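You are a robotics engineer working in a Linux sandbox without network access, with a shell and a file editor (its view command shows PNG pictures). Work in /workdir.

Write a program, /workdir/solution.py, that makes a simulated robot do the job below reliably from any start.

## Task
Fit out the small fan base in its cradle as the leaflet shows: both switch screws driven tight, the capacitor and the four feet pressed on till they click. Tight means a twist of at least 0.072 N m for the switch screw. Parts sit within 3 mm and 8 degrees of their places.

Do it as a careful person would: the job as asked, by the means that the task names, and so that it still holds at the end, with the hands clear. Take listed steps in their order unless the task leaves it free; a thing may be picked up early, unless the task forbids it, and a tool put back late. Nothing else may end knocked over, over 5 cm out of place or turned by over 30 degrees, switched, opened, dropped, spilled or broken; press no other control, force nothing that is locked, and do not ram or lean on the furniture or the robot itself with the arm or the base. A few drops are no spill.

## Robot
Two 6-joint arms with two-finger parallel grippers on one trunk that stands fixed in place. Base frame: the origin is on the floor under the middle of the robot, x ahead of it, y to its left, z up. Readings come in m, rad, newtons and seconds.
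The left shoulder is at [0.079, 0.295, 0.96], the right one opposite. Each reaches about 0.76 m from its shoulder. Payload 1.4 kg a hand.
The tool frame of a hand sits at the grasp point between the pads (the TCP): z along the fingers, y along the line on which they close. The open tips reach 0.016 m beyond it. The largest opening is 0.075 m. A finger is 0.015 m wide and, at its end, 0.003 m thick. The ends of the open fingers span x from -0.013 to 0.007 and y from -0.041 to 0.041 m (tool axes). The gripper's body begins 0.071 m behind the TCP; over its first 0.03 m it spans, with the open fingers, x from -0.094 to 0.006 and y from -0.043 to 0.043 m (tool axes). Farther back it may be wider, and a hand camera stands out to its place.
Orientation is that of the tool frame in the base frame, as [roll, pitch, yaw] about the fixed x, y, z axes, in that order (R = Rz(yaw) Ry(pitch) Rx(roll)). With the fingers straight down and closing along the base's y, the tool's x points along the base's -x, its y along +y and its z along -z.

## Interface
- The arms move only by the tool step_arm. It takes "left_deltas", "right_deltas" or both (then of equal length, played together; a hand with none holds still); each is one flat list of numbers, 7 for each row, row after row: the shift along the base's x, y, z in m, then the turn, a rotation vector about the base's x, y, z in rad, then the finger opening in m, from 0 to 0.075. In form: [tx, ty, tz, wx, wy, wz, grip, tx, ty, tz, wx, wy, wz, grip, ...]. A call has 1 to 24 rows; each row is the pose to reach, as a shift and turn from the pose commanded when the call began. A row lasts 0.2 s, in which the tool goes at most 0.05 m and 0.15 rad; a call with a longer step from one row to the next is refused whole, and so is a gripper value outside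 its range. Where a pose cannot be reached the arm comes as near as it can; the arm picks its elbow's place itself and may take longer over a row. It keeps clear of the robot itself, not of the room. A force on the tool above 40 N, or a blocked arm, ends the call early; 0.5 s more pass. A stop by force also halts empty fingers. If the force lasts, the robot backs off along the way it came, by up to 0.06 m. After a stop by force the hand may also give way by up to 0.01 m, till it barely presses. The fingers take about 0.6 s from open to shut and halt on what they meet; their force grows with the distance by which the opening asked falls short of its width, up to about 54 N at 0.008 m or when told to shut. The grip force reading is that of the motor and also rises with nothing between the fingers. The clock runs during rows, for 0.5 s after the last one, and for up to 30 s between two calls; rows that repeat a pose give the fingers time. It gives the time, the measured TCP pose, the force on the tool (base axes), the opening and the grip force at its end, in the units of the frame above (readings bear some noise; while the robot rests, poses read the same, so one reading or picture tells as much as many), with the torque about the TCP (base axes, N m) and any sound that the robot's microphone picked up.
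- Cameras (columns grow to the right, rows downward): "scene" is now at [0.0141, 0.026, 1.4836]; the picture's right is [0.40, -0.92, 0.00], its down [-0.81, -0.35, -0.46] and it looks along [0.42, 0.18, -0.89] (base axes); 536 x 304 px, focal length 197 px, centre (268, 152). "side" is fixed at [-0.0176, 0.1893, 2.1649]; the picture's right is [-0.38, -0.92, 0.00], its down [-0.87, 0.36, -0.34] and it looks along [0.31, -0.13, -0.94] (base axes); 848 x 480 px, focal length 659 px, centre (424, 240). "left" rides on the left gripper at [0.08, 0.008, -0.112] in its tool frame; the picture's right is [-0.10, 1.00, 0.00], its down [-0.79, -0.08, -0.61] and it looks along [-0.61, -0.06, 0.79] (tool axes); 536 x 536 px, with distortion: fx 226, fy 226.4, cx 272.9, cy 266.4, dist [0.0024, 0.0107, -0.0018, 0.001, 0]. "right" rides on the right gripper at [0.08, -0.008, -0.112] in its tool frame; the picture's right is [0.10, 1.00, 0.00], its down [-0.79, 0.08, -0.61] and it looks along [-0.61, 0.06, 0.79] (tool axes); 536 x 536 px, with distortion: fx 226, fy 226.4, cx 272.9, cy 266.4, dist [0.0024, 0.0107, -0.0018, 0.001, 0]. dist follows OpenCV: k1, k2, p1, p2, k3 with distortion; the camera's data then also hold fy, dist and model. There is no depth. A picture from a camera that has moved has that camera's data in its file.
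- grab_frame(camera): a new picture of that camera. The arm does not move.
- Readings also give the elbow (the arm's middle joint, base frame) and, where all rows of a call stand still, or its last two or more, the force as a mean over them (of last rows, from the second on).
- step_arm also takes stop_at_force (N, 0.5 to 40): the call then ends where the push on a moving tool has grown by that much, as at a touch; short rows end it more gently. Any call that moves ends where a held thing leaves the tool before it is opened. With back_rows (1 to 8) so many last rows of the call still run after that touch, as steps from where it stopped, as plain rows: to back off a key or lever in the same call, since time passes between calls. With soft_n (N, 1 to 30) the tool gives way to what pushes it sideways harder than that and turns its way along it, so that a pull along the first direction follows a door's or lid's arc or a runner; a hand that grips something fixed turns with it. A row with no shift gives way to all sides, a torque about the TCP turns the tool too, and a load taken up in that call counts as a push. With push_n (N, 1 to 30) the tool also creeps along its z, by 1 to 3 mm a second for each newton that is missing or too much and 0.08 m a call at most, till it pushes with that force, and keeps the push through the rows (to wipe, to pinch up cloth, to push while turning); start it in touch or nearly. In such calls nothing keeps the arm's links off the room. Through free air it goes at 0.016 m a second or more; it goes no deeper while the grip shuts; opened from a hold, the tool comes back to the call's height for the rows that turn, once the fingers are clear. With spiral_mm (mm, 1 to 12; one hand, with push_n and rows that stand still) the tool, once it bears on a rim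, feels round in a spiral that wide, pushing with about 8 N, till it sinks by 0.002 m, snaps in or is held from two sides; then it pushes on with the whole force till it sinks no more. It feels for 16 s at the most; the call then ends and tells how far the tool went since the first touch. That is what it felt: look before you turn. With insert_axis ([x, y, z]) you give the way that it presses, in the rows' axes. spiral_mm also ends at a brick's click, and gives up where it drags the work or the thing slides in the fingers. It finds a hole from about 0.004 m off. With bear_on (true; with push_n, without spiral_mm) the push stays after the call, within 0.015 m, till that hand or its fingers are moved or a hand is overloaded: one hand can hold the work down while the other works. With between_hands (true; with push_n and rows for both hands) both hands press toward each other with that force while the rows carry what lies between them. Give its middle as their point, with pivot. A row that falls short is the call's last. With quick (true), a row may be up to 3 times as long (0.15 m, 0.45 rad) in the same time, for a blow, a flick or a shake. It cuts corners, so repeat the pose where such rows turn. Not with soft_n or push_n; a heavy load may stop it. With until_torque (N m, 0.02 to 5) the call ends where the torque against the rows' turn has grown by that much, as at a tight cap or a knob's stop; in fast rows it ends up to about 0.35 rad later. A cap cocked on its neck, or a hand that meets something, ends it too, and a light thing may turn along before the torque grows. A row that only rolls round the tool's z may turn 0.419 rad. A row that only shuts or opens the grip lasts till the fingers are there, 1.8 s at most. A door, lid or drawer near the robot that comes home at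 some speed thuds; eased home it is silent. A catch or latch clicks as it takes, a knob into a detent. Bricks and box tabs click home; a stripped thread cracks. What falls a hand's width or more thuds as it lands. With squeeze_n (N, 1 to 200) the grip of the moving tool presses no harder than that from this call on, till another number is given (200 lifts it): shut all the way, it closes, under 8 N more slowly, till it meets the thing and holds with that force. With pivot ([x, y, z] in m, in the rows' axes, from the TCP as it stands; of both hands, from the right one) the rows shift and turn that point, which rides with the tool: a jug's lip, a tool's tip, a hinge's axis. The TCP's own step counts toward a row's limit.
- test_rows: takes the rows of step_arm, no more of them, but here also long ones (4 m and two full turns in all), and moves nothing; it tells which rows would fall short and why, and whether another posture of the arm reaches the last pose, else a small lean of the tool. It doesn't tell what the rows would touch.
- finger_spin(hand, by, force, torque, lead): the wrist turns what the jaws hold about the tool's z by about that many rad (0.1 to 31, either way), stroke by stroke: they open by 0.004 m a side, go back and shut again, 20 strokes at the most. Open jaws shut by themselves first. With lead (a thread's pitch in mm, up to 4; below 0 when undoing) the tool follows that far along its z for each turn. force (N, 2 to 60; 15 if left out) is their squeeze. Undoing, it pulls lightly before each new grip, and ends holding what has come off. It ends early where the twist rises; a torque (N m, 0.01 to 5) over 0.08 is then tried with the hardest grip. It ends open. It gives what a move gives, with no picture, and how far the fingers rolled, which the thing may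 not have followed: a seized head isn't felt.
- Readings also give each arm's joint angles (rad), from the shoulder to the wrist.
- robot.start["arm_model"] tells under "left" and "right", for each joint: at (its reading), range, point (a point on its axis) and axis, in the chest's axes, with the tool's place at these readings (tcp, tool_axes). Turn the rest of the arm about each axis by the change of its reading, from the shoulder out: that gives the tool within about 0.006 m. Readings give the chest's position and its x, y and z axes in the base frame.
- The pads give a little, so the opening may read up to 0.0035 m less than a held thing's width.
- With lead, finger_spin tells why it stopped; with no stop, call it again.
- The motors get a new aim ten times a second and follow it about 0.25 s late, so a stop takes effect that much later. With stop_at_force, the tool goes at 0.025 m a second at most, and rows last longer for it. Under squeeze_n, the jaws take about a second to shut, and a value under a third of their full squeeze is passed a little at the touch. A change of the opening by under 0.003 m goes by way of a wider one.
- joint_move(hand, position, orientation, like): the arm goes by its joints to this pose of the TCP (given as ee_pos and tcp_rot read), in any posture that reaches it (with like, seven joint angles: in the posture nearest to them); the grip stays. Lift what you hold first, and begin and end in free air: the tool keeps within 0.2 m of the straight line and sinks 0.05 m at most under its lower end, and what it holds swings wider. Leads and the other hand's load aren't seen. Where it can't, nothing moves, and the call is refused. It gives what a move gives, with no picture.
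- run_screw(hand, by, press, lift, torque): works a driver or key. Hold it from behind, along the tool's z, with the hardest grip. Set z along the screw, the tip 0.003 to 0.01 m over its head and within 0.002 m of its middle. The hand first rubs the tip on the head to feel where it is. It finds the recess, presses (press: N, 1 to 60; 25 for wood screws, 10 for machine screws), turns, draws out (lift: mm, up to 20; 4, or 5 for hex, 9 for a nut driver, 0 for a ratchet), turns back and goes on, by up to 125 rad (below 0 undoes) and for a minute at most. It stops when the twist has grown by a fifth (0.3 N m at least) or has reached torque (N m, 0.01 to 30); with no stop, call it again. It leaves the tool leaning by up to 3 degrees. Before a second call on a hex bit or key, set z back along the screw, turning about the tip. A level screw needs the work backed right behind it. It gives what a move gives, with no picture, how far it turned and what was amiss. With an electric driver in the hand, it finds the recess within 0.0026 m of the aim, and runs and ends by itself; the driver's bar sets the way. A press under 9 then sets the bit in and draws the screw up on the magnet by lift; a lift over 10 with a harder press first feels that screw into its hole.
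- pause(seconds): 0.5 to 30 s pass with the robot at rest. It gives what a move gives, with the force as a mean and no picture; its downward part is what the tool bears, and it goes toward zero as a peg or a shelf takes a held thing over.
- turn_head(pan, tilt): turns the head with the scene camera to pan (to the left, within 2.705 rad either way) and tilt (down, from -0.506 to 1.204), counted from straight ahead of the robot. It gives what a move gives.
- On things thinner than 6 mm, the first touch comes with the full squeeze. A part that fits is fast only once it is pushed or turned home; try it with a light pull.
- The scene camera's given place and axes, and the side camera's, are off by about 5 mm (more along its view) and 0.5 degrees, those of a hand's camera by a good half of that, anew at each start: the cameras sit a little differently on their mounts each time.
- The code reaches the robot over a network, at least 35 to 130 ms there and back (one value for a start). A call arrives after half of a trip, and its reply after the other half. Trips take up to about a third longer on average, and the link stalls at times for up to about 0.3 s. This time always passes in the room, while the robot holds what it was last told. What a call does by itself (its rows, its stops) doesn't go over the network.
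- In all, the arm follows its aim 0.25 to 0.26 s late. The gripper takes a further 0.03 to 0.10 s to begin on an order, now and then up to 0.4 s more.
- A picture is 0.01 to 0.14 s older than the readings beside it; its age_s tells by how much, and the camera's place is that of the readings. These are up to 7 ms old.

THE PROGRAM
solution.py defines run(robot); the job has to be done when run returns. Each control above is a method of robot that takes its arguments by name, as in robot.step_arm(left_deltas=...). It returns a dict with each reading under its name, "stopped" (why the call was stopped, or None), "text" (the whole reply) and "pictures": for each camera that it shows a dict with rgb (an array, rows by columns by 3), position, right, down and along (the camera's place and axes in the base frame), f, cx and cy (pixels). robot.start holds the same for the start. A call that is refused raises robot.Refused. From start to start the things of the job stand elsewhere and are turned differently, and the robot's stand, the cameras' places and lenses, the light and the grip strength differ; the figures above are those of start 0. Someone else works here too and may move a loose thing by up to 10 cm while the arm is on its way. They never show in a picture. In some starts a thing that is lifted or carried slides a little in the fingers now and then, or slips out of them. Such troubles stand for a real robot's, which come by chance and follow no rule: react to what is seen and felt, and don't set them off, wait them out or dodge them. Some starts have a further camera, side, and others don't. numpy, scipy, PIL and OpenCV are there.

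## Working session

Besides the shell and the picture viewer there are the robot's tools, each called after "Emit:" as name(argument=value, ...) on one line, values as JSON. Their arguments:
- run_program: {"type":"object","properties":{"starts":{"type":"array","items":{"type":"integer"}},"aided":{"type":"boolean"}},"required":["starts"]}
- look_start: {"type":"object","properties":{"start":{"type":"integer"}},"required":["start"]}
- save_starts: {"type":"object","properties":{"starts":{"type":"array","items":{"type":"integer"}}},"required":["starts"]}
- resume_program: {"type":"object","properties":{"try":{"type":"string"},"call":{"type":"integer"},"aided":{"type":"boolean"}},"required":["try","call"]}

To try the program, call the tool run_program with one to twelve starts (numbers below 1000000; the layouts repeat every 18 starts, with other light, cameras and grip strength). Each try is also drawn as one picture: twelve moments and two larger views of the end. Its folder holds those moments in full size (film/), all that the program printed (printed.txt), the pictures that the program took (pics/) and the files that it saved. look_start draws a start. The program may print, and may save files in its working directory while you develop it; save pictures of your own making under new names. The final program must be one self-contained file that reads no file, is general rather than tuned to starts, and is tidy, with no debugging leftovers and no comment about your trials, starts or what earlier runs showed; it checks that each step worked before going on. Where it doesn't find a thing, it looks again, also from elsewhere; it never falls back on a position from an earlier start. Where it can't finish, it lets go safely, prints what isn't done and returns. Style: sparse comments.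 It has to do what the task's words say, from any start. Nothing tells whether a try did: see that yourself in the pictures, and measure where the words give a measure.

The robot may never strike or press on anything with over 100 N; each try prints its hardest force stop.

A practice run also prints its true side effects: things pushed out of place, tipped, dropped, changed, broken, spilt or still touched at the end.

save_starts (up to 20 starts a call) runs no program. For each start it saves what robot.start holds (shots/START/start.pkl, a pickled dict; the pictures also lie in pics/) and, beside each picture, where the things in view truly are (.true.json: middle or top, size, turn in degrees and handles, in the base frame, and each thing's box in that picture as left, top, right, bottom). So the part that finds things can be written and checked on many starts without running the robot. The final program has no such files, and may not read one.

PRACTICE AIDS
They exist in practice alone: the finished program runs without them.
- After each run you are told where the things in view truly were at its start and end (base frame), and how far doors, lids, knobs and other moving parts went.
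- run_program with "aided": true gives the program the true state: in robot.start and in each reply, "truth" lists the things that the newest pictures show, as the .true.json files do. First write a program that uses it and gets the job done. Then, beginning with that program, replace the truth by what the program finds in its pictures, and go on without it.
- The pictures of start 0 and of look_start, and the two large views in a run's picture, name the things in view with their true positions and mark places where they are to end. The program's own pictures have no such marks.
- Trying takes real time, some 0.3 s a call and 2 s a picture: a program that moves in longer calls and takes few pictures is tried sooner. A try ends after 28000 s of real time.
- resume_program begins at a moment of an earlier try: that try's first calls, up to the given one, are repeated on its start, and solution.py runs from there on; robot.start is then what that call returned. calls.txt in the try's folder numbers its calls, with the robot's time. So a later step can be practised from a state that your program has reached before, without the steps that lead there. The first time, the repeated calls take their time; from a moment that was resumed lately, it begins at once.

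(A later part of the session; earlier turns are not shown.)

```bash
cd /workdir; cat src/arm.py
```

```text
# ---------------------------------------------------------------- the arms

FRICTION, SAG = np.array([[9, 32, 18, 16, 16, 12], [0, -4, -4, 0.5, 0, 0]]) * 1e-3
# a short pulse of the aim moves a joint by GAIN times what the pulse has beyond BREAKAWAY
GAIN, BREAKAWAY = np.array([0.8, 0.68, 0.62, 0.54, 0.6, 0.62]), np.array([12, 28, 16, 11, 14.5, 12.5]) * 1e-3
SCATTER = np.array([2.5, 2, 4, 2, 1.3, 1.5]) * 1e-3
STIFFNESS = np.array([80, 80, 80, 40, 10, 10.0])
LOWEST, HIGHEST = np.array([-9, -9, 0.53, -9, -9, -9]), np.array([1.15, 9, 2.55, 9, 9, 9])
OPEN = 0.075


class Trouble(Exception):
    pass


class Dropped(Trouble):
    pass


class Mishap(Trouble):
    pass


class Missing(Trouble):
    pass


def gravity_torque(chain, F):
    tau = np.zeros(6)
    at = np.array([apply(M, p) for M, p in zip(F, chain.P)])
    ax = np.array([M[:3, :3] @ a for M, a in zip(F, chain.A)])
    masses = ((1, chain.P[1] + (0, 0, 0.13), 1.47), (2, chain.P[2] + (-0.05, 0, 0.12), 0.98), (3, chain.P[3] + (0, 0, 0.04), 0.47),
              (4, chain.wrist, 0.4), (5, apply(chain.home, (-0.04, 0, -0.09)), 0.6))
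    for i, p, m in masses:
        lever = apply(F[i], p) - at[:i + 1]
        tau[:i + 1] += 9.81 * m * (ax[:i + 1, 1] * lever[:, 0] - ax[:i + 1, 0] * lever[:, 1])
    return tau


class Arm:
    # errors: joint zeros, sag, gear play, the shoulder's place, the camera's place (6 each)
    USUAL = np.r_[[0] * 6, 0, 0.5, 1.5, 3.5, 3.5, 0, -2.6, -1.8, -0.5, -0.8, -2, -1.4, [0] * 12] * 1e-3
    SPREAD = np.r_[8, 12, 12, 50, 25, 45, 0.1, 0.5, 1, 2, 4, 0.1, 0.4, [0.8] * 5, 2, 2, 2, 2, 2, 0.1, 3, 3, 3, 5, 5, 5] * 1e-3

    def __init__(self, robot, name):
        self.robot, self.name, self.chain = robot, name, Chain(robot.start, name)
        self.side, self.root = self.chain.side, self.chain.P[0]
        self.note(robot.start)
        self.lens = inv(self.chain.fk(self.q)) @ View(robot.start['pictures'][name]).told
        self.errors, self.sure = self.USUAL.copy(), None
        self.sent, self.grip = self.chain.fk(self.q), min(self.gap, OPEN)
        self.play, self.fix, self.load, self.clicks = np.zeros(6), np.eye(4), None, 0
        self.partner, self.adrift, self.halted = None, True, False
        self.tint, self.tint_doubt, self.dbg = np.array([0.12, -0.23]), 0.4, []
        elbow, wrist = self.chain.P[2:4]
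        self.forearm = pose(rot(EY * math.atan2(*(wrist - elbow)[::2])), elbow)

    def note(self, reply):
        """The pose is read more finely than the joints, but says little about a nearly straight elbow: use both."""
        q = np.array(reply[self.name + '_joint angles'])[[0, 1, 3, 4, 5, 6]]
        T, R = self.chain.fk(q), Rotation.from_euler('xyz', reply[self.name + '_tcp_rot']).as_matrix()
        weight = np.repeat([12, 2], 3)
        J = self.chain.jacobian(q) * weight[:, None]
        left = np.r_[reply[self.name + '_ee_pos'] - T[:3, 3], rotvec(R @ T[:3, :3].T)] * weight
        self.q = q + np.linalg.solve(J.T @ J + np.eye(6), J.T @ left)
        self.gap, self.reply = reply[self.name + '_finger_gap'], reply

    # where the hand truly is

    def links(self, q, play, tau=None):
        e = self.errors
        tau = gravity_torque(self.chain, self.chain.frames(q)) if tau is None else tau
        stand = pose(None, self.root) @ twist(e[18:24]) @ pose(None, -self.root)
        return stand, q + e[:6] + e[6:12] * tau + e[12:18] * play

    def tool(self, q=None):
        stand, true = self.links(self.q, self.play) if q is None else self.links(q, 0)
        return self.fix @ stand @ self.chain.fk(true)

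    def mount(self):
        return self.lens @ twist(self.errors[24:])

    def reach(self, tools):
        """For the tool's poses the true joint angles, and the room left to the limits."""
        true, room = self.chain.ik(pose(None, self.root) @ inv(self.fix @ pose(None, self.root) @ twist(self.errors[18:24])) @ tools)
        q = true - self.errors[:6]
        limits = np.minimum(q - np.maximum(self.chain.lo + FRICTION, LOWEST), np.minimum(self.chain.hi - FRICTION, HIGHEST) - q)
        return true, np.minimum(limits.min(-1), np.where(room < 0, room, 9))

    def solve(self, T):
        """The readings at which the tool is at T, and the room left. Out of reach, the hand stays at its height and comes nearer."""
        true, room = self.reach(T)
        if true[2] < LOWEST[2] - 0.08:
            nearer = np.tile(T, (150, 1, 1))
            nearer[:, :3, 3] += np.outer(np.arange(150) * 0.002, unit(np.r_[(self.root - apply(T, self.chain.wrist_in_tool))[:2], 0]))
            options = self.reach(nearer)[0]
            true = options[np.argmax(options[:, 2] > LOWEST[2] - 0.08)]
        return 2 * true - self.links(true, 0)[1], room

    def measure_mount(self, views):
        """The fingers in the pictures tell how the camera sits on the hand."""
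        bare = [copy.copy(v) for v in views]
        for v in bare:
            v.T, v.hiders = self.lens, []
        fit = fit_edges([finger_outline(v.gap / MM) for v in bare], np.eye(4), bare, Arm.SPREAD[24:], (12, 10, 8, 6, 4, 3, 2, 1.5, 1.5))
        if fit.share > 0.5:
            blur = 9 * np.linalg.inv(fit.info + np.eye(6) * 1e2) + np.diag([0.25e-3] * 3 + [1e-3] * 3) ** 2
            A = adjoint(self.lens)
            self.sure = untwist(inv(self.lens) @ inv(fit.T) @ self.lens), A.T @ np.linalg.inv(blur) @ A

    def balls(self, gap=None):
        hand = hand_balls(round((self.grip if gap is None else gap) / MM), self.side)
        if self.load is None:
            return hand
        pts = apply(self.load.held, self.load.shape.skin)
        return np.vstack([hand, np.c_[pts, np.zeros(len(pts))]])

    def wrist_motor(self, tools):
        wrist = tools[:, :3] @ np.r_[self.chain.wrist_in_tool, 1]
        out = np.cross(tools[:, :3, 2], np.cross(EZ, wrist - self.root))
        return wrist + 0.04 * out / (np.linalg.norm(out, axis=1)[:, None] + 1e-9)

    def solids(self):
        tool = self.tool()
        parts = [(hand_shape(round(self.gap / MM)), tool), (CAMERA, tool @ self.lens), (FOREARM, self.chain.frames(self.q)[2] @ self.forearm)]
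        return parts + ([(self.load.shape, tool @ self.load.held)] if self.load else [])

    # moving

    def send(self, aims, grip=None, **options):
        """One row for each of these motor aims, and more where a step would be too long."""
        self.grip = self.grip if grip is None else float(np.clip(grip, 0, OPEN))
        if self.adrift:
            self.anchor()
        far = 2.8 if options.get('quick') else 0.95
        poses, last = [], self.sent
        for q in aims:
            T = self.chain.fk(np.clip(q, np.maximum(self.chain.lo + 0.003, LOWEST - 0.2), self.chain.hi - 0.003))
            d = untwist(inv(last) @ T)
            n = max(1, math.ceil(max(np.linalg.norm(d[:3]) / 0.05, np.linalg.norm(d[3:]) / 0.15) / far))
            poses += [between(last, T, k / n) for k in range(1, n + 1)]
            last = T
        while poses:
            rows = [np.r_[T[:3, 3] - self.sent[:3, 3], rotvec(T[:3, :3] @ self.sent[:3, :3].T), self.grip] for T in poses[:24]]
            n = next((i for i, r in enumerate(rows) if np.linalg.norm(r[3:6]) > 2.8), len(rows))
            self.note(self.robot.step_arm(**{self.name + '_deltas': np.ravel(rows[:n]).tolist()}, **options))
            self.sent, poses = poses[n - 1], poses[n:]
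            self.clicks += 'snap' in self.reply['text']
            self.halted = bool(self.reply['stopped']) or 'out of reach' in self.reply['text']
            if self.halted:
                self.adrift, self.partner.adrift, poses = True, True, []
            if self.load and self.gap < 0.002:
                raise Dropped('the %s has slipped out' % self.load.name)

    def friction(self, q):
        return FRICTION + (0, 0.0028 * (abs(gravity_torque(self.chain, self.chain.frames(q))[1]) - 10), 0, 0, 0, 0)

    def ease(self, q, force=(0, 0, 0), at=None):
        """The motor aim that leaves the joints at ease at q, while the tool presses with this force."""
        force = force(q) if callable(force) else force
        lever = np.zeros(3) if at is None else apply(pose(self.chain.fk(q)[:3, :3]), at)
        wrench = np.r_[force, np.cross(lever, force)] + (0, 0, 9.81 * self.load.kind.mass if self.load else 0, 0, 0, 0)
        return q + self.chain.jacobian(q).T @ wrench / STIFFNESS + SAG

    def follow(self, path, grip=None, pace=1.0, force=(0, 0, 0), at=None, **options):
        """Along the joint path, with the friction made up for."""
        aims, last = [], self.q
        for q in path:
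            d = untwist(inv(self.chain.fk(last)) @ self.chain.fk(q))
            n = max(1, math.ceil(max(np.linalg.norm(d[:3]) / 0.04, np.linalg.norm(d[3:]) / 0.125, abs(q - last).max() / 0.16) / pace))
            for k in range(1, n + 1):
                self.play = np.clip(self.play + (q - last) / n / 0.003, -1, 1)
                step = last + (q - last) * k / n
                aims.append(self.ease(step, force, at) + 0.9 * self.friction(step) * self.play * np.clip(abs(q - last) / 0.004, 0, 1))
            last = q
        self.send(aims + aims[-1:], grip, **options)
        d = untwist(inv(self.chain.fk(last)) @ self.chain.fk(self.q))
        return not self.halted and np.linalg.norm(d[:3]) < 0.025 and np.linalg.norm(d[3:]) < 0.1

    def shake(self, path, strength, force=(0, 0, 0), at=None):
        """Along the joint path while the motors rock to and fro, which frees the joints from their friction."""
        knots = np.linspace(0, len(strength) - 1, len(path))
        middle = [self.ease(np.array([np.interp(k, knots, column) for column in np.array(path).T]), force, at) for k in range(len(strength))]
        rock = self.friction(self.q) * (1, 1, -1, 1, 1, 1)
        self.play = np.zeros(6)
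        self.send([q + rock * s * (-1) ** i for i, (q, s) in enumerate(zip(middle, strength)) for _ in (0, 1)] + middle[-1:], quick=True)

    def dip(self, depth, force=0.0, at=None):
        """Lower the tool by the shoulder alone, on an arc that the other joints' friction keeps exact."""
        ease, step = self.ease(self.q, -EZ * force, at), -depth / self.chain.jacobian(self.q)[2, 1]
        self.play[1] = np.sign(step)
        aim = ease + np.eye(6)[1] * (step + 1.1 * self.friction(self.q)[1] * np.sign(step))
        self.send([(ease + aim) / 2, aim, aim])

    def pulse(self, step, more=0):
        """Move some joints by a small step, while friction keeps the others where they are."""
        before, ease = self.q, self.ease(self.q)
        kick = np.sign(step) * (BREAKAWAY + self.friction(self.q) - FRICTION + more) + step / GAIN
        self.send([ease + kick] * 2 + [ease + step], quick=True)
        self.play = np.clip(self.play + (self.q - before) / 0.003, -1, 1)

    def settle(self, goal, weights, offset=0, tries=10):
        """Pulse the joints that serve best, till the tool's weighted error (shift and turn, base axes) is under 1.
        goal gives the wanted pose anew after each pulse, as the play in the gears shows only in pictures."""
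        more, errors = np.zeros((2, 6)), []
        for turn in range(tries + 1):
            T, tool = goal(), self.tool()
            error = weights @ np.r_[(T - tool)[:3, 3], rotvec(T[:3, :3] @ tool[:3, :3].T)] + offset
            errors.append(np.linalg.norm(error))
            if errors[-1] < 1 or turn == tries or turn > 3 and min(errors[-4:]) > max(2.5, 0.9 * errors[-5]):
                return errors[-1]
            J, best = weights @ self.chain.jacobian(self.q + self.errors[:6]), (np.inf, None)
            risk = 0.02 + 0.15 * np.sum((J * SCATTER) ** 2, 0)
            for chosen in list(itertools.product((0, 1), repeat=6))[1:]:
                A = J * chosen
                step = np.linalg.solve(A.T @ A + np.eye(6) * 300, A.T @ error)
                cost = np.sum((error - J @ step) ** 2) + 300 * step @ step + np.dot(chosen, np.minimum(risk, 0.7))
                best = min(best, (cost, step), key=lambda b: b[0])
            step, before = best[1] / max(1, abs(best[1]).max() / 0.025), self.q
            way = (step > 0).astype(int), np.arange(6)
            self.pulse(step, more[way])
            if self.halted:
                return 9.0
            more[way] += np.clip((step - self.q + before) * np.sign(step) * 0.6, -0.003, 0.004)
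            self.dbg.append((step, self.q - before, error))

    def fingers(self, grip, **options):
        self.send([self.ease(self.q)] * 2, grip, **options)

    def anchor(self):
        """Make the commanded pose known again: a stop resets it for both arms."""
        T, self.adrift = self.chain.fk(self.q), False
        like = list(self.reply[self.name + '_joint angles'])
        turn = Rotation.from_matrix(T[:3, :3]).as_euler('xyz').tolist()
        try:
            self.note(self.robot.joint_move(hand=self.name, position=T[:3, 3].tolist(), orientation=turn, like=like))
        except self.robot.Refused:
            pass
        self.sent = T


class Rig:
    """Learns the arms' errors and the base's place from every picture that shows the base."""

    def __init__(self, arms, base):
        self.arms, self.base, self.sightings = arms, base, []

    def add(self, view, fit):
        tau = gravity_torque(view.arm.chain, view.arm.chain.frames(view.q))
        blur = 4 * np.linalg.inv(fit.info + np.eye(6) * 1e2) + np.diag([0.25e-3] * 3 + [0.6e-3] * 3) ** 2
        self.sightings.append((view.arm, view.q, view.play, tau, inv(view.T) @ fit.T, blur))
        for _ in range(3 if len(self.sightings) < 16 else 1):
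            self.improve()

    def improve(self):
        H, b = np.diag(np.r_[[Arm.SPREAD[k % 30] ** -2 for k in range(60)], 1e2, 1e2, 1e1]), np.zeros(63)
        for i, arm in enumerate(self.arms):
            own = slice(30 * i, 30 * i + 30)
            b[own] = (arm.USUAL - arm.errors) / arm.SPREAD ** 2
            if arm.sure is not None:
                lens = slice(30 * i + 24, 30 * i + 30)
                H[lens, lens] += arm.sure[1]
                b[lens] += arm.sure[1] @ (arm.sure[0] - arm.errors[24:])
        back = inv(self.base)
        for arm, q, play, tau, seen, blur in self.sightings:
            stand, true = arm.links(q, play, tau)
            F = [back @ stand @ M for M in arm.chain.frames(true)]
            camera = F[-1] @ arm.chain.home @ arm.mount()
            ax = np.array([M[:3, :3] @ a for M, a in zip(F, arm.chain.A)])
            joints = np.c_[np.cross([apply(M, p) for M, p in zip(F, arm.chain.P)], ax), ax].T
            J, k = np.zeros((6, 63)), 30 * self.arms.index(arm)
            J[:, k:k + 30] = np.hstack([joints, joints * tau, joints * play, adjoint(back @ pose(None, arm.root)), adjoint(camera)])
            J[:, 60:] = -np.eye(6)[:, [0, 1, 5]]
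            r = untwist(camera @ seen)
            W = np.linalg.inv(blur + joints @ joints.T * 1e-3 ** 2)
            if sum(s[0] is arm for s in self.sightings) > 3:
                W = W / max(1, r @ W @ r / 20) ** 0.8
            H += J.T @ W @ J
            b -= J.T @ W @ r
        x = np.linalg.solve(H, b)
        for i, arm in enumerate(self.arms):
            arm.errors = arm.errors + x[30 * i:30 * i + 30]
        self.base = self.base @ flat(x[60], x[61], 0, x[62])
```

```bash
cd /workdir; cat src/world.py; cat src/devlog.py
```

```text
# ---------------------------------------------------------------- the bench

TRUNK = Shape().prism(rect(300, 400, 0, (-20, 0)), 0, 1600, edges='').prism(rect(350, 600), 0, 878, edges='')
for _y in (-300, 300):
    TRUNK.prism(disc(130, (60, _y), 8), 800, 1010, edges='')
TRUNK.done()
LEAFLET = Shape().prism(rect(300, 520, 0, (310, 0)), 0, 260, rect(120, 520, 0, (400, 0)), edges='').done()


class Thing:
    """T: its pose while it lies somewhere. held: its pose in the tool frame while a hand has it."""

    def __init__(self, name, T, rest):
        self.name, self.kind, self.shape = name, KINDS[name], KINDS[name].shape
        self.T, self.held, self.rest, self.fitted, self.misses, self.doubted, self.near = T, None, rest, False, [], False, None

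    @property
    def at(self):
        return apply(self.T, self.kind.middle)

    @property
    def skin(self):
        return apply(self.T, self.shape.skin[::2])


class Bench:
    """What is known to stand where, and the ways round it."""

    def __init__(self, robot):
        self.robot = robot
        self.arms = [Arm(robot, name) for name in HANDS]
        self.arms[0].partner, self.arms[1].partner = self.arms[::-1]
        self.rig, self.things, self.ceiling, self.clutter = None, [], TABLE + 0.16, None
        self.rng, self.learning, self.sighted = np.random.default_rng(0), True, []

    @property
    def base(self):
        return self.rig.base

    def solids(self):
        fixed = [(shape, self.base) for shape in (BASE, CRADLE, LEAFLET)] if self.rig else []
        return fixed + [(t.shape, t.T) for t in self.things if t.T is not None]

    def room(self, arm, tools, balls=None, but=None, alone=False):
        """For each of the tool's poses the least distance of the hand from everything else."""
        tools, balls = np.reshape(tools, (-1, 4, 4)), arm.balls() if balls is None else balls
        if len(tools) > 120:
            return np.concatenate([self.room(arm, tools[k:k + 120], balls, but, alone) for k in range(0, len(tools), 120)])
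        pts, r = balls[:, :3] @ tools[:, :3, :3].transpose(0, 2, 1) + tools[:, None, :3, 3], balls[:, 3]
        if arm is not None:
            pts, r = np.concatenate([pts, arm.wrist_motor(tools)[:, None]], 1), np.r_[r, 0.038]
        d = pts[..., 2] - self.ceiling
        if arm is not None and self.rig:
            # the wall is thinner than the gaps between the balls, so what lies across it has to pass over it
            back = inv(self.base)
            tips = beyond_wall(apply(back, tools[:, :3] @ (0, 0, 0.012, 1)))[:, None]
            across = (beyond_wall(pts @ back[:3, :3].T + back[:3, 3]) * tips < 0) & (abs(tips) > 0.008)
            d[across] = np.minimum(d[across], pts[across, 2] - TABLE - RIM * MM)
        pts, r, d = pts.reshape(-1, 3), np.tile(r, len(tools)), d.ravel()
        solids = [(shape, T) for shape, T in self.solids() if but is None or T is not but.T] + self.sighted + [(TRUNK, np.eye(4))]
        if not alone:
            solids += arm.partner.solids()
        low, high = pts.min(0), pts.max(0)
        for shape, T in solids:
            middle, within = apply(T, shape.ball[:3]), shape.ball[3] + 0.04
            if np.linalg.norm(middle - middle.clip(low, high)) < within + 0.05:
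                near = np.nonzero(np.einsum('ij,ij->i', pts - middle, pts - middle) < (within + r) ** 2)[0]
                if len(near):
                    d[near] = np.minimum(d[near], shape.depth(apply(inv(T), pts[near])))
        if self.clutter is not None:
            near = pts[:, 2] - r < TABLE + 0.09
            d[near] = np.minimum(d[near], self.clutter.distance(pts[near]))
        return (d - r).reshape(len(tools), -1).min(1)

    def free(self, arm, a, b, margin):
        """Whether the joints' straight way keeps the margin; near its ends it may be as tight as they are."""
        way = np.linalg.norm((arm.tool(a) - arm.tool(b))[:3, 3]) + 0.1 * abs(b - a).max()
        slope = 0.3 * way * (abs(b - a)[[0, 4, 5]].max() > 0.02)

        def room(s):
            return self.room(arm, [arm.tool(a + k * (b - a)) for k in s])

        s = np.linspace(0, 1, int(abs(b - a).max() / 0.06) + 3)
        coarse = room(s)

        def needed(s):
            return np.minimum(margin, np.minimum(coarse[0] + np.where(coarse[0] < 0, 0.3 * way, slope) * s, coarse[-1] + slope * (1 - s)) - 0.002)

        if (coarse < needed(s)).any():
            return False
        tight = s[:-1][np.minimum(coarse[:-1], coarse[1:]) < 0.03]
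        between_ = (tight[:, None] + s[1] * np.array([0.25, 0.5, 0.75])).ravel()
        return not len(tight) or (room(between_) >= needed(between_) - 0.003).all()

    def raised(self, arm, q, rise):
        T = arm.tool(q)
        inward = unit(np.r_[arm.root[:2] - T[:2, 3], 0])
        for pull in (0, 0.15, 0.3, 0.6):
            up, room = arm.solve(shifted(T, (EZ + inward * pull) * rise))
            if room > 0:
                return up
        return q

    def way_clear(self, arm, q):
        """The posture and small steps on from it, each to where there is the most room."""
        path = [q]
        while len(path) < 10 and self.room(arm, arm.tool(path[-1]))[0] < 0.028:
            ends = path[-1] + self.rng.normal(0, 1, (80, 6)) * (0.012, 0.02, 0.04, 0.04, 0.04, 0.04)
            ends = ends.clip(np.maximum(arm.chain.lo + FRICTION, LOWEST), arm.chain.hi - FRICTION)
            tools = np.array([arm.tool(p) for end in ends for p in ((path[-1] + end) / 2, end)])
            path.append(ends[(self.room(arm, tools) + 0.1 * tools[:, 2, 3]).reshape(-1, 2).sum(1).argmax()])
        return path

    def route(self, arm, start, goal, margin=0.025):
        rises = sorted(((a, b) for a in (0, 0.04, 0.08, 0.14) for b in (0, 0.04, 0.08, 0.14)), key=sum)
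        for hub in (False, True):
            for a, b in rises:
                way = [self.raised(arm, start, a)] * (a > 0) + [self.raised(arm, goal, b)] * (b > 0) + [goal]
                if hub:
                    middle = (start + goal) / 2
                    way.insert(int(a > 0), np.r_[middle[0], 0.25, 1.3, 1.3, middle[4:]])
                if all(self.free(arm, p, q, margin) for p, q in zip([start] + way, way)):
                    return way
        return None

    def travel(self, arm, goal, grip=None, may_clear=True):
        arm.grip = arm.grip if grip is None else min(grip, OPEN)
        if self.room(arm, arm.tool(goal), alone=True)[0] < 0.001:
            say('goal blocked')
            return False
        for _ in range(2):
            way = self.route(arm, arm.q, goal)
            if way is None and may_clear:
                self.park(arm.partner)
                way = self.route(arm, arm.q, goal)
            if way is None:
                say('winding')
                out, into = self.way_clear(arm, arm.q), self.way_clear(arm, goal)
                way = next(filter(None, (self.route(arm, out[-1], into[-1], margin) for margin in (0.025, 0.012, 0.004))), None)
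                way = way and out[1:] + way + into[-2::-1]
            if way is None:
                return False
            arrived = arm.follow(way)
            arm.fix = np.eye(4)
            if arrived:
                return True
            say('not arrived', (arm.q - goal) * 1e3)
            arm.adrift = True
            if may_clear:
                self.park(arm.partner)
        return False

    def go(self, arm, goal, grip=None):
        if not self.travel(arm, goal, grip):
            raise Trouble('the %s arm does not get where it is sent' % arm.name)

    def park(self, arm):
        away = np.array([0.95 * arm.side * arm.chain.A[0, 2], -0.1, 1.55, 1.2, math.pi / 2, 0])
        if abs(arm.q - away).max() > 0.1:
            self.travel(arm, away, may_clear=False)

    # looking

    def outlooks(self, arm, target, distance, spin=None, tilt=None, show=None, slant=None):
        """Postures from which the arm's camera faces the target, the best first.
        show: points that should not be hidden. slant: the line of sight's angle from upright."""
        n, u = 2500, self.rng.uniform
        heading = math.atan2(*(target - arm.root)[1::-1]) + u(-0.5, 0.5, n) * (spin is None)
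        turn = u(-2.2, 2.2, n) if spin is None else spin + u(-0.3, 0.3, n)
        lean = u(-0.3, 1.0, n) if tilt is None else tilt + u(-0.15, 0.15, n)
        R = Rotation.from_euler('ZYZ', np.c_[heading, -lean, turn]).as_matrix() @ DOWN
        aside, far = u(-0.4, 0.4, n), distance / u(0.4, 1, n)
        ray = np.einsum('nij,nj->ni', R, np.c_[u(-0.42, -0.12, n), aside, np.ones(n)])
        ray /= np.linalg.norm(ray, axis=1)[:, None]
        eyes, tools = target - ray * far[:, None], np.tile(np.eye(4), (n, 1, 1))
        tools[:, :3, :3], tools[:, :3, 3] = R, eyes - R @ arm.lens[:3, 3]
        q, room = arm.reach(tools)
        ok = np.nonzero((room > 0.05) & (ray[:, 2] < -0.3))[0]
        cost = far / distance / -ray[:, 2] if slant is None else far / distance + 6 * (np.arccos(-ray[:, 2]) - slant) ** 2
        cost += aside ** 2 + 0.08 * abs(q - arm.q).max(1)
        ok = ok[np.argsort(cost[ok])][:400]
        if len(ok):
            ok = ok[self.room(arm, tools[ok]) > 0.03][:100]
        if show is not None:
            walls = [(shape, inv(T)) for shape, T in self.solids() + self.sighted if shape.depth(apply(inv(T), [target]))[0] > 0]
            hid = {}
            for k in ok[:40]:
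                load = [(arm.load.shape, inv(tools[k] @ arm.load.held))] if arm.load else []
                hid[k] = np.any([shape.blocks(apply(back, show), apply(back, eyes[k])) for shape, back in walls + load], 0).mean()
            ok = sorted(hid, key=lambda k: cost[k] + 5 * hid[k])
        return [arm.solve(tools[k])[0] for k in ok[:12]]

    def face(self, arm, target, distance, **how):
        for q in self.outlooks(arm, np.asarray(target), distance, **how):
            if self.route(arm, self.way_clear(arm, arm.q)[-1], q) is not None and self.travel(arm, q):
                return True
        return False

    def look_at(self, arm, target, distance, **how):
        return self.look(arm, target) if self.face(arm, target, distance, **how) else None

    def dress(self, view):
        """Work out where the camera was, by the joints and by the base in the picture, and what may hide things from it."""
        arm = view.arm
        stand, true = arm.links(view.q, view.play)
        tool = stand @ arm.chain.fk(true)
        view.fix = view.earlier
        if view.seen is not None:
            A = adjoint(pose(None, -tool[:3, 3]) @ self.base)
            stiff = A.T @ np.diag(1 / np.square([0.003] * 3 + [0.008] * 3)) @ A
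            now, before = (untwist(inv(self.base) @ T) for T in (tool @ arm.mount() @ view.seen, inv(view.earlier) @ self.base))
            x = np.linalg.solve(view.info / 4 + 3 * stiff, view.info / 4 @ now + 2 * stiff @ before)
            view.fix = self.base @ inv(self.base @ twist(x))
        view.tool = view.fix @ tool
        view.T = view.tool @ arm.mount()
        view.hiders = [(hand_shape(round(view.gap / MM)), view.tool, 0.0012), (hand_shape(round(view.beside[1] / MM)), view.beside[0], 0.003)]
        view.hiders += [(t.shape, t.T, -0.0003 if t.name == 'plate' else 0.0008) for t in self.things if t.T is not None]
        view.load = view.tool @ arm.load.held if arm.load else None
        if arm.load:
            view.hiders.append((arm.load.shape, view.load, 0.0012))

    def look(self, arm, target=None):
        view = View(self.robot.grab_frame(camera=arm.name)['pictures'][arm.name])
        view.arm, view.q, view.play, view.gap, view.earlier = arm, arm.q, arm.play, arm.gap, arm.fix
        view.beside, view.seen, view.share, view.target = (arm.partner.tool(), arm.partner.gap), None, 0.0, target
        self.dress(view)
        if len(view.visible(BASE, self.base)) > (150 if self.learning else 60):
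            known = sum(s[0] is arm for s in self.rig.sightings) > 3
            fit = fit_edges(BASE, self.base, [view], [0.006] * 3 + [0.02] * 3, (5, 4, 3, 2, 1.5, 1.5)) if known else None
            if fit is None or fit.share < 0.6:
                search = (42, (-0.1, -0.05, 0, 0.05, 0.1)) if self.learning else (15,)
                guess = view.T @ inv(swing_to_match(BASE, self.base, view, *search)) @ self.base
                other = fit_edges(BASE, guess, [view], [0.02] * 3 + [0.1] * 3, (10, 8, 6, 5, 4, 3, 2, 2, 1.5, 1.5)) if self.learning else \
                    fit_edges(BASE, guess, [view], [0.006] * 3 + [0.02] * 3, (6, 5, 4, 3, 2, 1.5, 1.5), self.base)
                fit = other if fit is None or other.share > fit.share + 0.1 else fit
            view.share = fit.share
            if fit.share > 0.5:
                view.seen, view.info = inv(view.T) @ fit.T, fit.info
                if self.learning:
                    self.rig.add(view, fit)
                self.dress(view)
        arm.fix = view.fix
        view.hiders += [(BASE, self.base, 0), (CRADLE, self.base, 0)]
        return view

    def find_base(self):
        pan, tilt = self.robot.start['head pan, tilt']
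        for turn in (0, 0.4, -0.4, 0.8, -0.8):
            self.robot.turn_head(pan=pan + turn, tilt=tilt)
            view = View(self.robot.grab_frame(camera='scene')['pictures']['scene'])
            hsv = cv2.cvtColor(view.rgb, cv2.COLOR_RGB2HSV)
            teal = (abs(hsv[..., 0] - 92.0) < 9) & (hsv[..., 1] > 90) & (hsv[..., 2] > 30)
            outlines = cv2.findContours(teal.astype(np.uint8), cv2.RETR_EXTERNAL, cv2.CHAIN_APPROX_NONE)[0]
            for outline in sorted(outlines, key=cv2.contourArea, reverse=True)[:3]:
                middle, size, angle = cv2.minAreaRect(view.on_level(outline[:, 0], TABLE + 0.075)[:, :2].astype(np.float32))
                if 0.13 < min(size) < 0.2 and 0.18 < max(size) < 0.25:
                    yaw = math.radians(angle + 90 * (size[0] > size[1]))
                    yaw += math.pi * (np.dot(middle, (math.cos(yaw), math.sin(yaw))) < 0)
                    self.rig = Rig(self.arms, flat(*middle, TABLE, yaw))
                    return
        raise Trouble('the fan base is not in sight')


import pickle, time, traceback, os, base64, zlib
np.set_printoptions(precision=1, suppress=True, linewidth=200)
SPY = None
class Enough(BaseException): pass
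CAP = 1e9
class Spy:
    def __init__(s, robot):
        global SPY
        SPY = s
        s._r = robot; s.start = robot.start; s.Refused = robot.Refused; s.calls = []; s.n = 0; s.t = 0; s.truth = None; s.log = open('log.txt', 'w'); s.pics = 0
    def __getattr__(s, k):
        f = getattr(s._r, k)
        def g(**kw):
            s.n += 1
            if s.t > CAP: raise Enough()
            o = f(**kw); s.t = o.get('t', s.t)
            if o.get('truth') is not None: s.truth = o['truth']
            s.pics += k == 'grab_frame'
            if o.get('stopped') or extra(o.get('text', '')) and k != 'grab_frame': say('  !!', k, extra(o['text'])[:300])
            s.calls.append((k, kw, {a: ({c: {x: y for x, y in p.items() if x != 'rgb'} for c, p in b.items()} if a == 'pictures' else b) for a, b in o.items()}))
            return o
        return g
def extra(text):
    return ' | '.join(l for l in text.split('\n') if l and ('out of reach' in l or not l.startswith(('left', 'right', 'chest', 'head', 't:', 'stops so far'))))
def draw(v, shape, T, size=300):
    uv = v.project(apply(T, shape.hull)); lo, hi = uv.min(0), uv.max(0); c = (lo + hi) / 2; r = min(max(hi - lo) / 2 * 1.25 + 14, 270); k = size / (2 * r)
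    M = np.array([[k, 0, k * (0.5 - c[0] + r) - 0.5], [0, k, k * (0.5 - c[1] + r) - 0.5]])
    im = cv2.warpAffine(v.rgb, M, (size, size), flags=cv2.INTER_CUBIC).astype(np.float32)
    im = (255 * np.clip(im / max(np.percentile(im, 99.5), 1), 0, 1) ** 0.8).astype(np.uint8)[..., ::-1].copy()
    idx = v.visible(shape, T)
    if len(idx):
        for p in v.project(apply(T, shape.P[idx])) @ M[:, :2].T + M[:, 2]:
            cv2.circle(im, (int(p[0] * 16), int(p[1] * 16)), 12, (255, 0, 255), -1, cv2.LINE_AA, 4)
    return im[::-1, ::-1].copy()
def say(*words, pic=None):
    line = '%d %.0fs ' % (SPY.n, SPY.t) + ' '.join(np.array2string(w, precision=2 if abs(w).max() <= 1 else 1) if isinstance(w, np.ndarray) and w.size else str(w) for w in words)
    print(line, file=SPY.log, flush=True)
    for i, p in enumerate([] if pic is None else pic if isinstance(pic, list) else [pic]):
        im = draw(*p); cv2.putText(im, '%d %s' % (SPY.n, words[0]), (3, 14), 0, 0.5, (0, 0, 255), 1)
        cv2.imwrite('dbg_%04d_%d.jpg' % (SPY.n, i), im)
def freeze(bench):
    arms = [{k: v for k, v in a.__dict__.items() if k not in ('robot', 'chain', 'load', 'partner')} | {'chain': a.chain.__dict__, 'load': bench.things.index(a.load) if a.load else None} for a in bench.arms]
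    things = [{k: v for k, v in t.__dict__.items() if k not in ('kind', 'shape')} for t in bench.things]
    rest = {k: v for k, v in bench.__dict__.items() if k not in ('robot', 'arms', 'things', 'rig', 'clutter')}
    sight = [(bench.arms.index(s[0]),) + s[1:] for s in bench.rig.sightings]
    return dict(arms=arms, things=things, rest=rest, sight=sight, base=bench.rig.base, clutter=(bench.clutter.back, np.packbits(bench.clutter.field < 0)), floor=np.packbits(bench.clutter.floor == 0), n=SPY.n if SPY else 0, done=[s.done for s in SEATS])
def thaw(robot, d):
    W = Bench.__new__(Bench); W.__dict__.update(d['rest']); W.robot = robot; W.things = []; W.arms = []
    for t in d['things']:
        th = Thing(t['name'], None, 0); th.__dict__.update(t); W.things.append(th)
    for a in d['arms']:
        A = Arm.__new__(Arm); A.__dict__.update(a); A.dbg = []; A.robot = robot; A.chain = Chain.__new__(Chain); A.chain.__dict__.update(a['chain'])
        A.load = None if a['load'] is None else W.things[a['load']]; W.arms.append(A)
    W.arms[0].partner, W.arms[1].partner = W.arms[::-1]
    for a in W.arms: a.adrift = a.halted = False
    W.rig = Rig(W.arms, d['base']); W.rig.sightings = [(W.arms[s[0]],) + s[1:] for s in d['sight']]
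    W.clutter = Clutter.__new__(Clutter); W.clutter.back = d['clutter'][0]
    solid = np.unpackbits(d['clutter'][1])[:np.prod(Clutter.CELLS)].reshape(Clutter.CELLS) > 0
    W.clutter.field = ndimage.distance_transform_edt(~solid).astype(np.float32) * Clutter.STEP - 0.002
    fl = np.unpackbits(d['floor'])[:104 * 200].reshape(104, 200) > 0 if 'floor' in d else solid.any(2)
    W.clutter.floor = ndimage.distance_transform_edt(~fl).astype(np.float32) * Clutter.STEP
    for a in W.arms: a.__dict__.setdefault('tint_doubt', 0.4)
    W.__dict__.setdefault('sighted', [])
    for s, d in zip(SEATS, d.get('done', [])): s.done = d
    return W
def checkpoint(bench, tag):
    pickle.dump(freeze(bench), open('state_%s.pkl' % tag, 'wb')); say('CHECKPOINT', tag)
def resumed(robot):
    d = pickle.loads(zlib.decompress(base64.b64decode(STATE))); robot.n = d['n']
    return thaw(robot, d)
def finish(robot):
    import resource
    print('calls', robot.n, 'pics', robot.pics, 't', robot.t, 'cpu', round(time.process_time()), 'MB', resource.getrusage(0).ru_maxrss // 1024)
    pickle.dump(dict(calls=robot.calls, start=robot.start), open('log.pkl', 'wb'))
def trouble():
    say('EXC', traceback.format_exc()[-700:] if not isinstance(sys.exc_info()[1], Trouble) else sys.exc_info()[1])
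def tru(name, near=None):
    L = [t for t in SPY.truth or [] if name in t['name'] and 'centre' in t and (name != 'screw' or 'driver' not in t['name'])]
    if near is not None: L = sorted(L, key=lambda t: np.linalg.norm(t['centre'] - near))[:1]
    return [(t['centre'], t['yaw'], t['tilt']) for t in L]
def tru_in(bench, thing, goal):
    """true centre of the thing less the model's centre in the seat, corrected by the true base"""
    L = tru(thing.name if 'key' not in thing.name else thing.name.split()[0], apply(goal, thing.kind.middle))
    if not L: return ''
    return 'TRUE %s tilt %s' % (np.round((np.array(L[0][0]) - apply(goal, thing.kind.middle)) * 1e3).astype(int).tolist(), L[0][2])
import sys
START = int(os.getcwd().split('start')[-1]) if 'start' in os.getcwd() else 0
SHORT={'ballast weight':'weight','cord grommet':'grommet','piano switch':'switch','push-in foot':'foot','run capacitor':'capacitor','switch screw':'screw','terminal block':'terminal','vented base plate':'plate','yellow cross screwdriver':'driver'}
def patch(W):
    """compare the survey with the truth, and mend it"""
    seen=[]
    for L in [SPY.start.get('truth')]+[c[2].get('truth') for c in SPY.calls]:
        for t in L or []:
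            if 'centre' in t and not any(o['name']==t['name'] and np.linalg.norm(np.subtract(o['centre'],t['centre']))<0.004 for o in seen): seen.append(t)
    b=[t for t in seen if t['name']=='small fan base']
    if not b: return say('no base in truth')
    b=b[0];M=W.base@inv(flat(b['centre'][0],b['centre'][1],TABLE,yaw_of(W.base)+wrap(math.radians(b['yaw']+90)-yaw_of(W.base),math.pi)))
    good=[t for t in W.things if 'block' in t.name]
    for t in seen:
        n=SHORT.get(t['name'],t['name'].replace('piano ',''))
        if n not in KINDS or 'block' in n: continue
        c=apply(M,t['centre']);k=KINDS[n];r=int(np.argmin([abs(np.degrees(np.arccos(R[2,2]))-t['tilt']) for R in k.rests]))
        m=[x for x in W.things if x.name==n and x.T is not None and np.linalg.norm((x.at-c)[:2])<0.008 and x.rest==r and (k.round or abs(wrap(yaw_of(x.T)-math.radians(t['yaw']+90)-yaw_of(M),math.pi))<0.2)]
        if m: good.append(m[0])
        else:
            say('PATCH',n,apply(inv(W.base),c)*1e3,t['yaw'],t['tilt'],'had',[(apply(inv(W.base),x.at)*1e3,x.rest) for x in W.things if x.name==n and x.T is not None])
def steps(W,todo):
    for k in todo:
        t0=time.time()
        try:
            if k=='D':
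                D=Driving(W);D.MOST=4;D.run(SEATS[5:7])
            elif k=='F':
                D=Driving(W);D.run(SEATS[5:7])
            elif k=='G':
                D=Driving(W);D.run(SEATS[5:6])
            elif k=='K': gather(W,SEATS[:4])
            elif k=='L': gather(W,SEATS[4:])
            elif k=='B': bring_feet_round(W)
            elif k=='R':
                D=Driving(W);D.fetch(SEATS[5:7]);D.put_back()
            else: fit_part(W,SEATS[k])
        except Exception:
            trouble()
            for a in W.arms:
                if a.load:
                    t=a.load;a.load=None;t.T=None;t.fitted=True;W.park(a);a.fingers(OPEN)
            if not isinstance(k,str): SEATS[k].done=True
        say('STEP',k,'real %.0f s'%(time.time()-t0));checkpoint(W,str(k))
```

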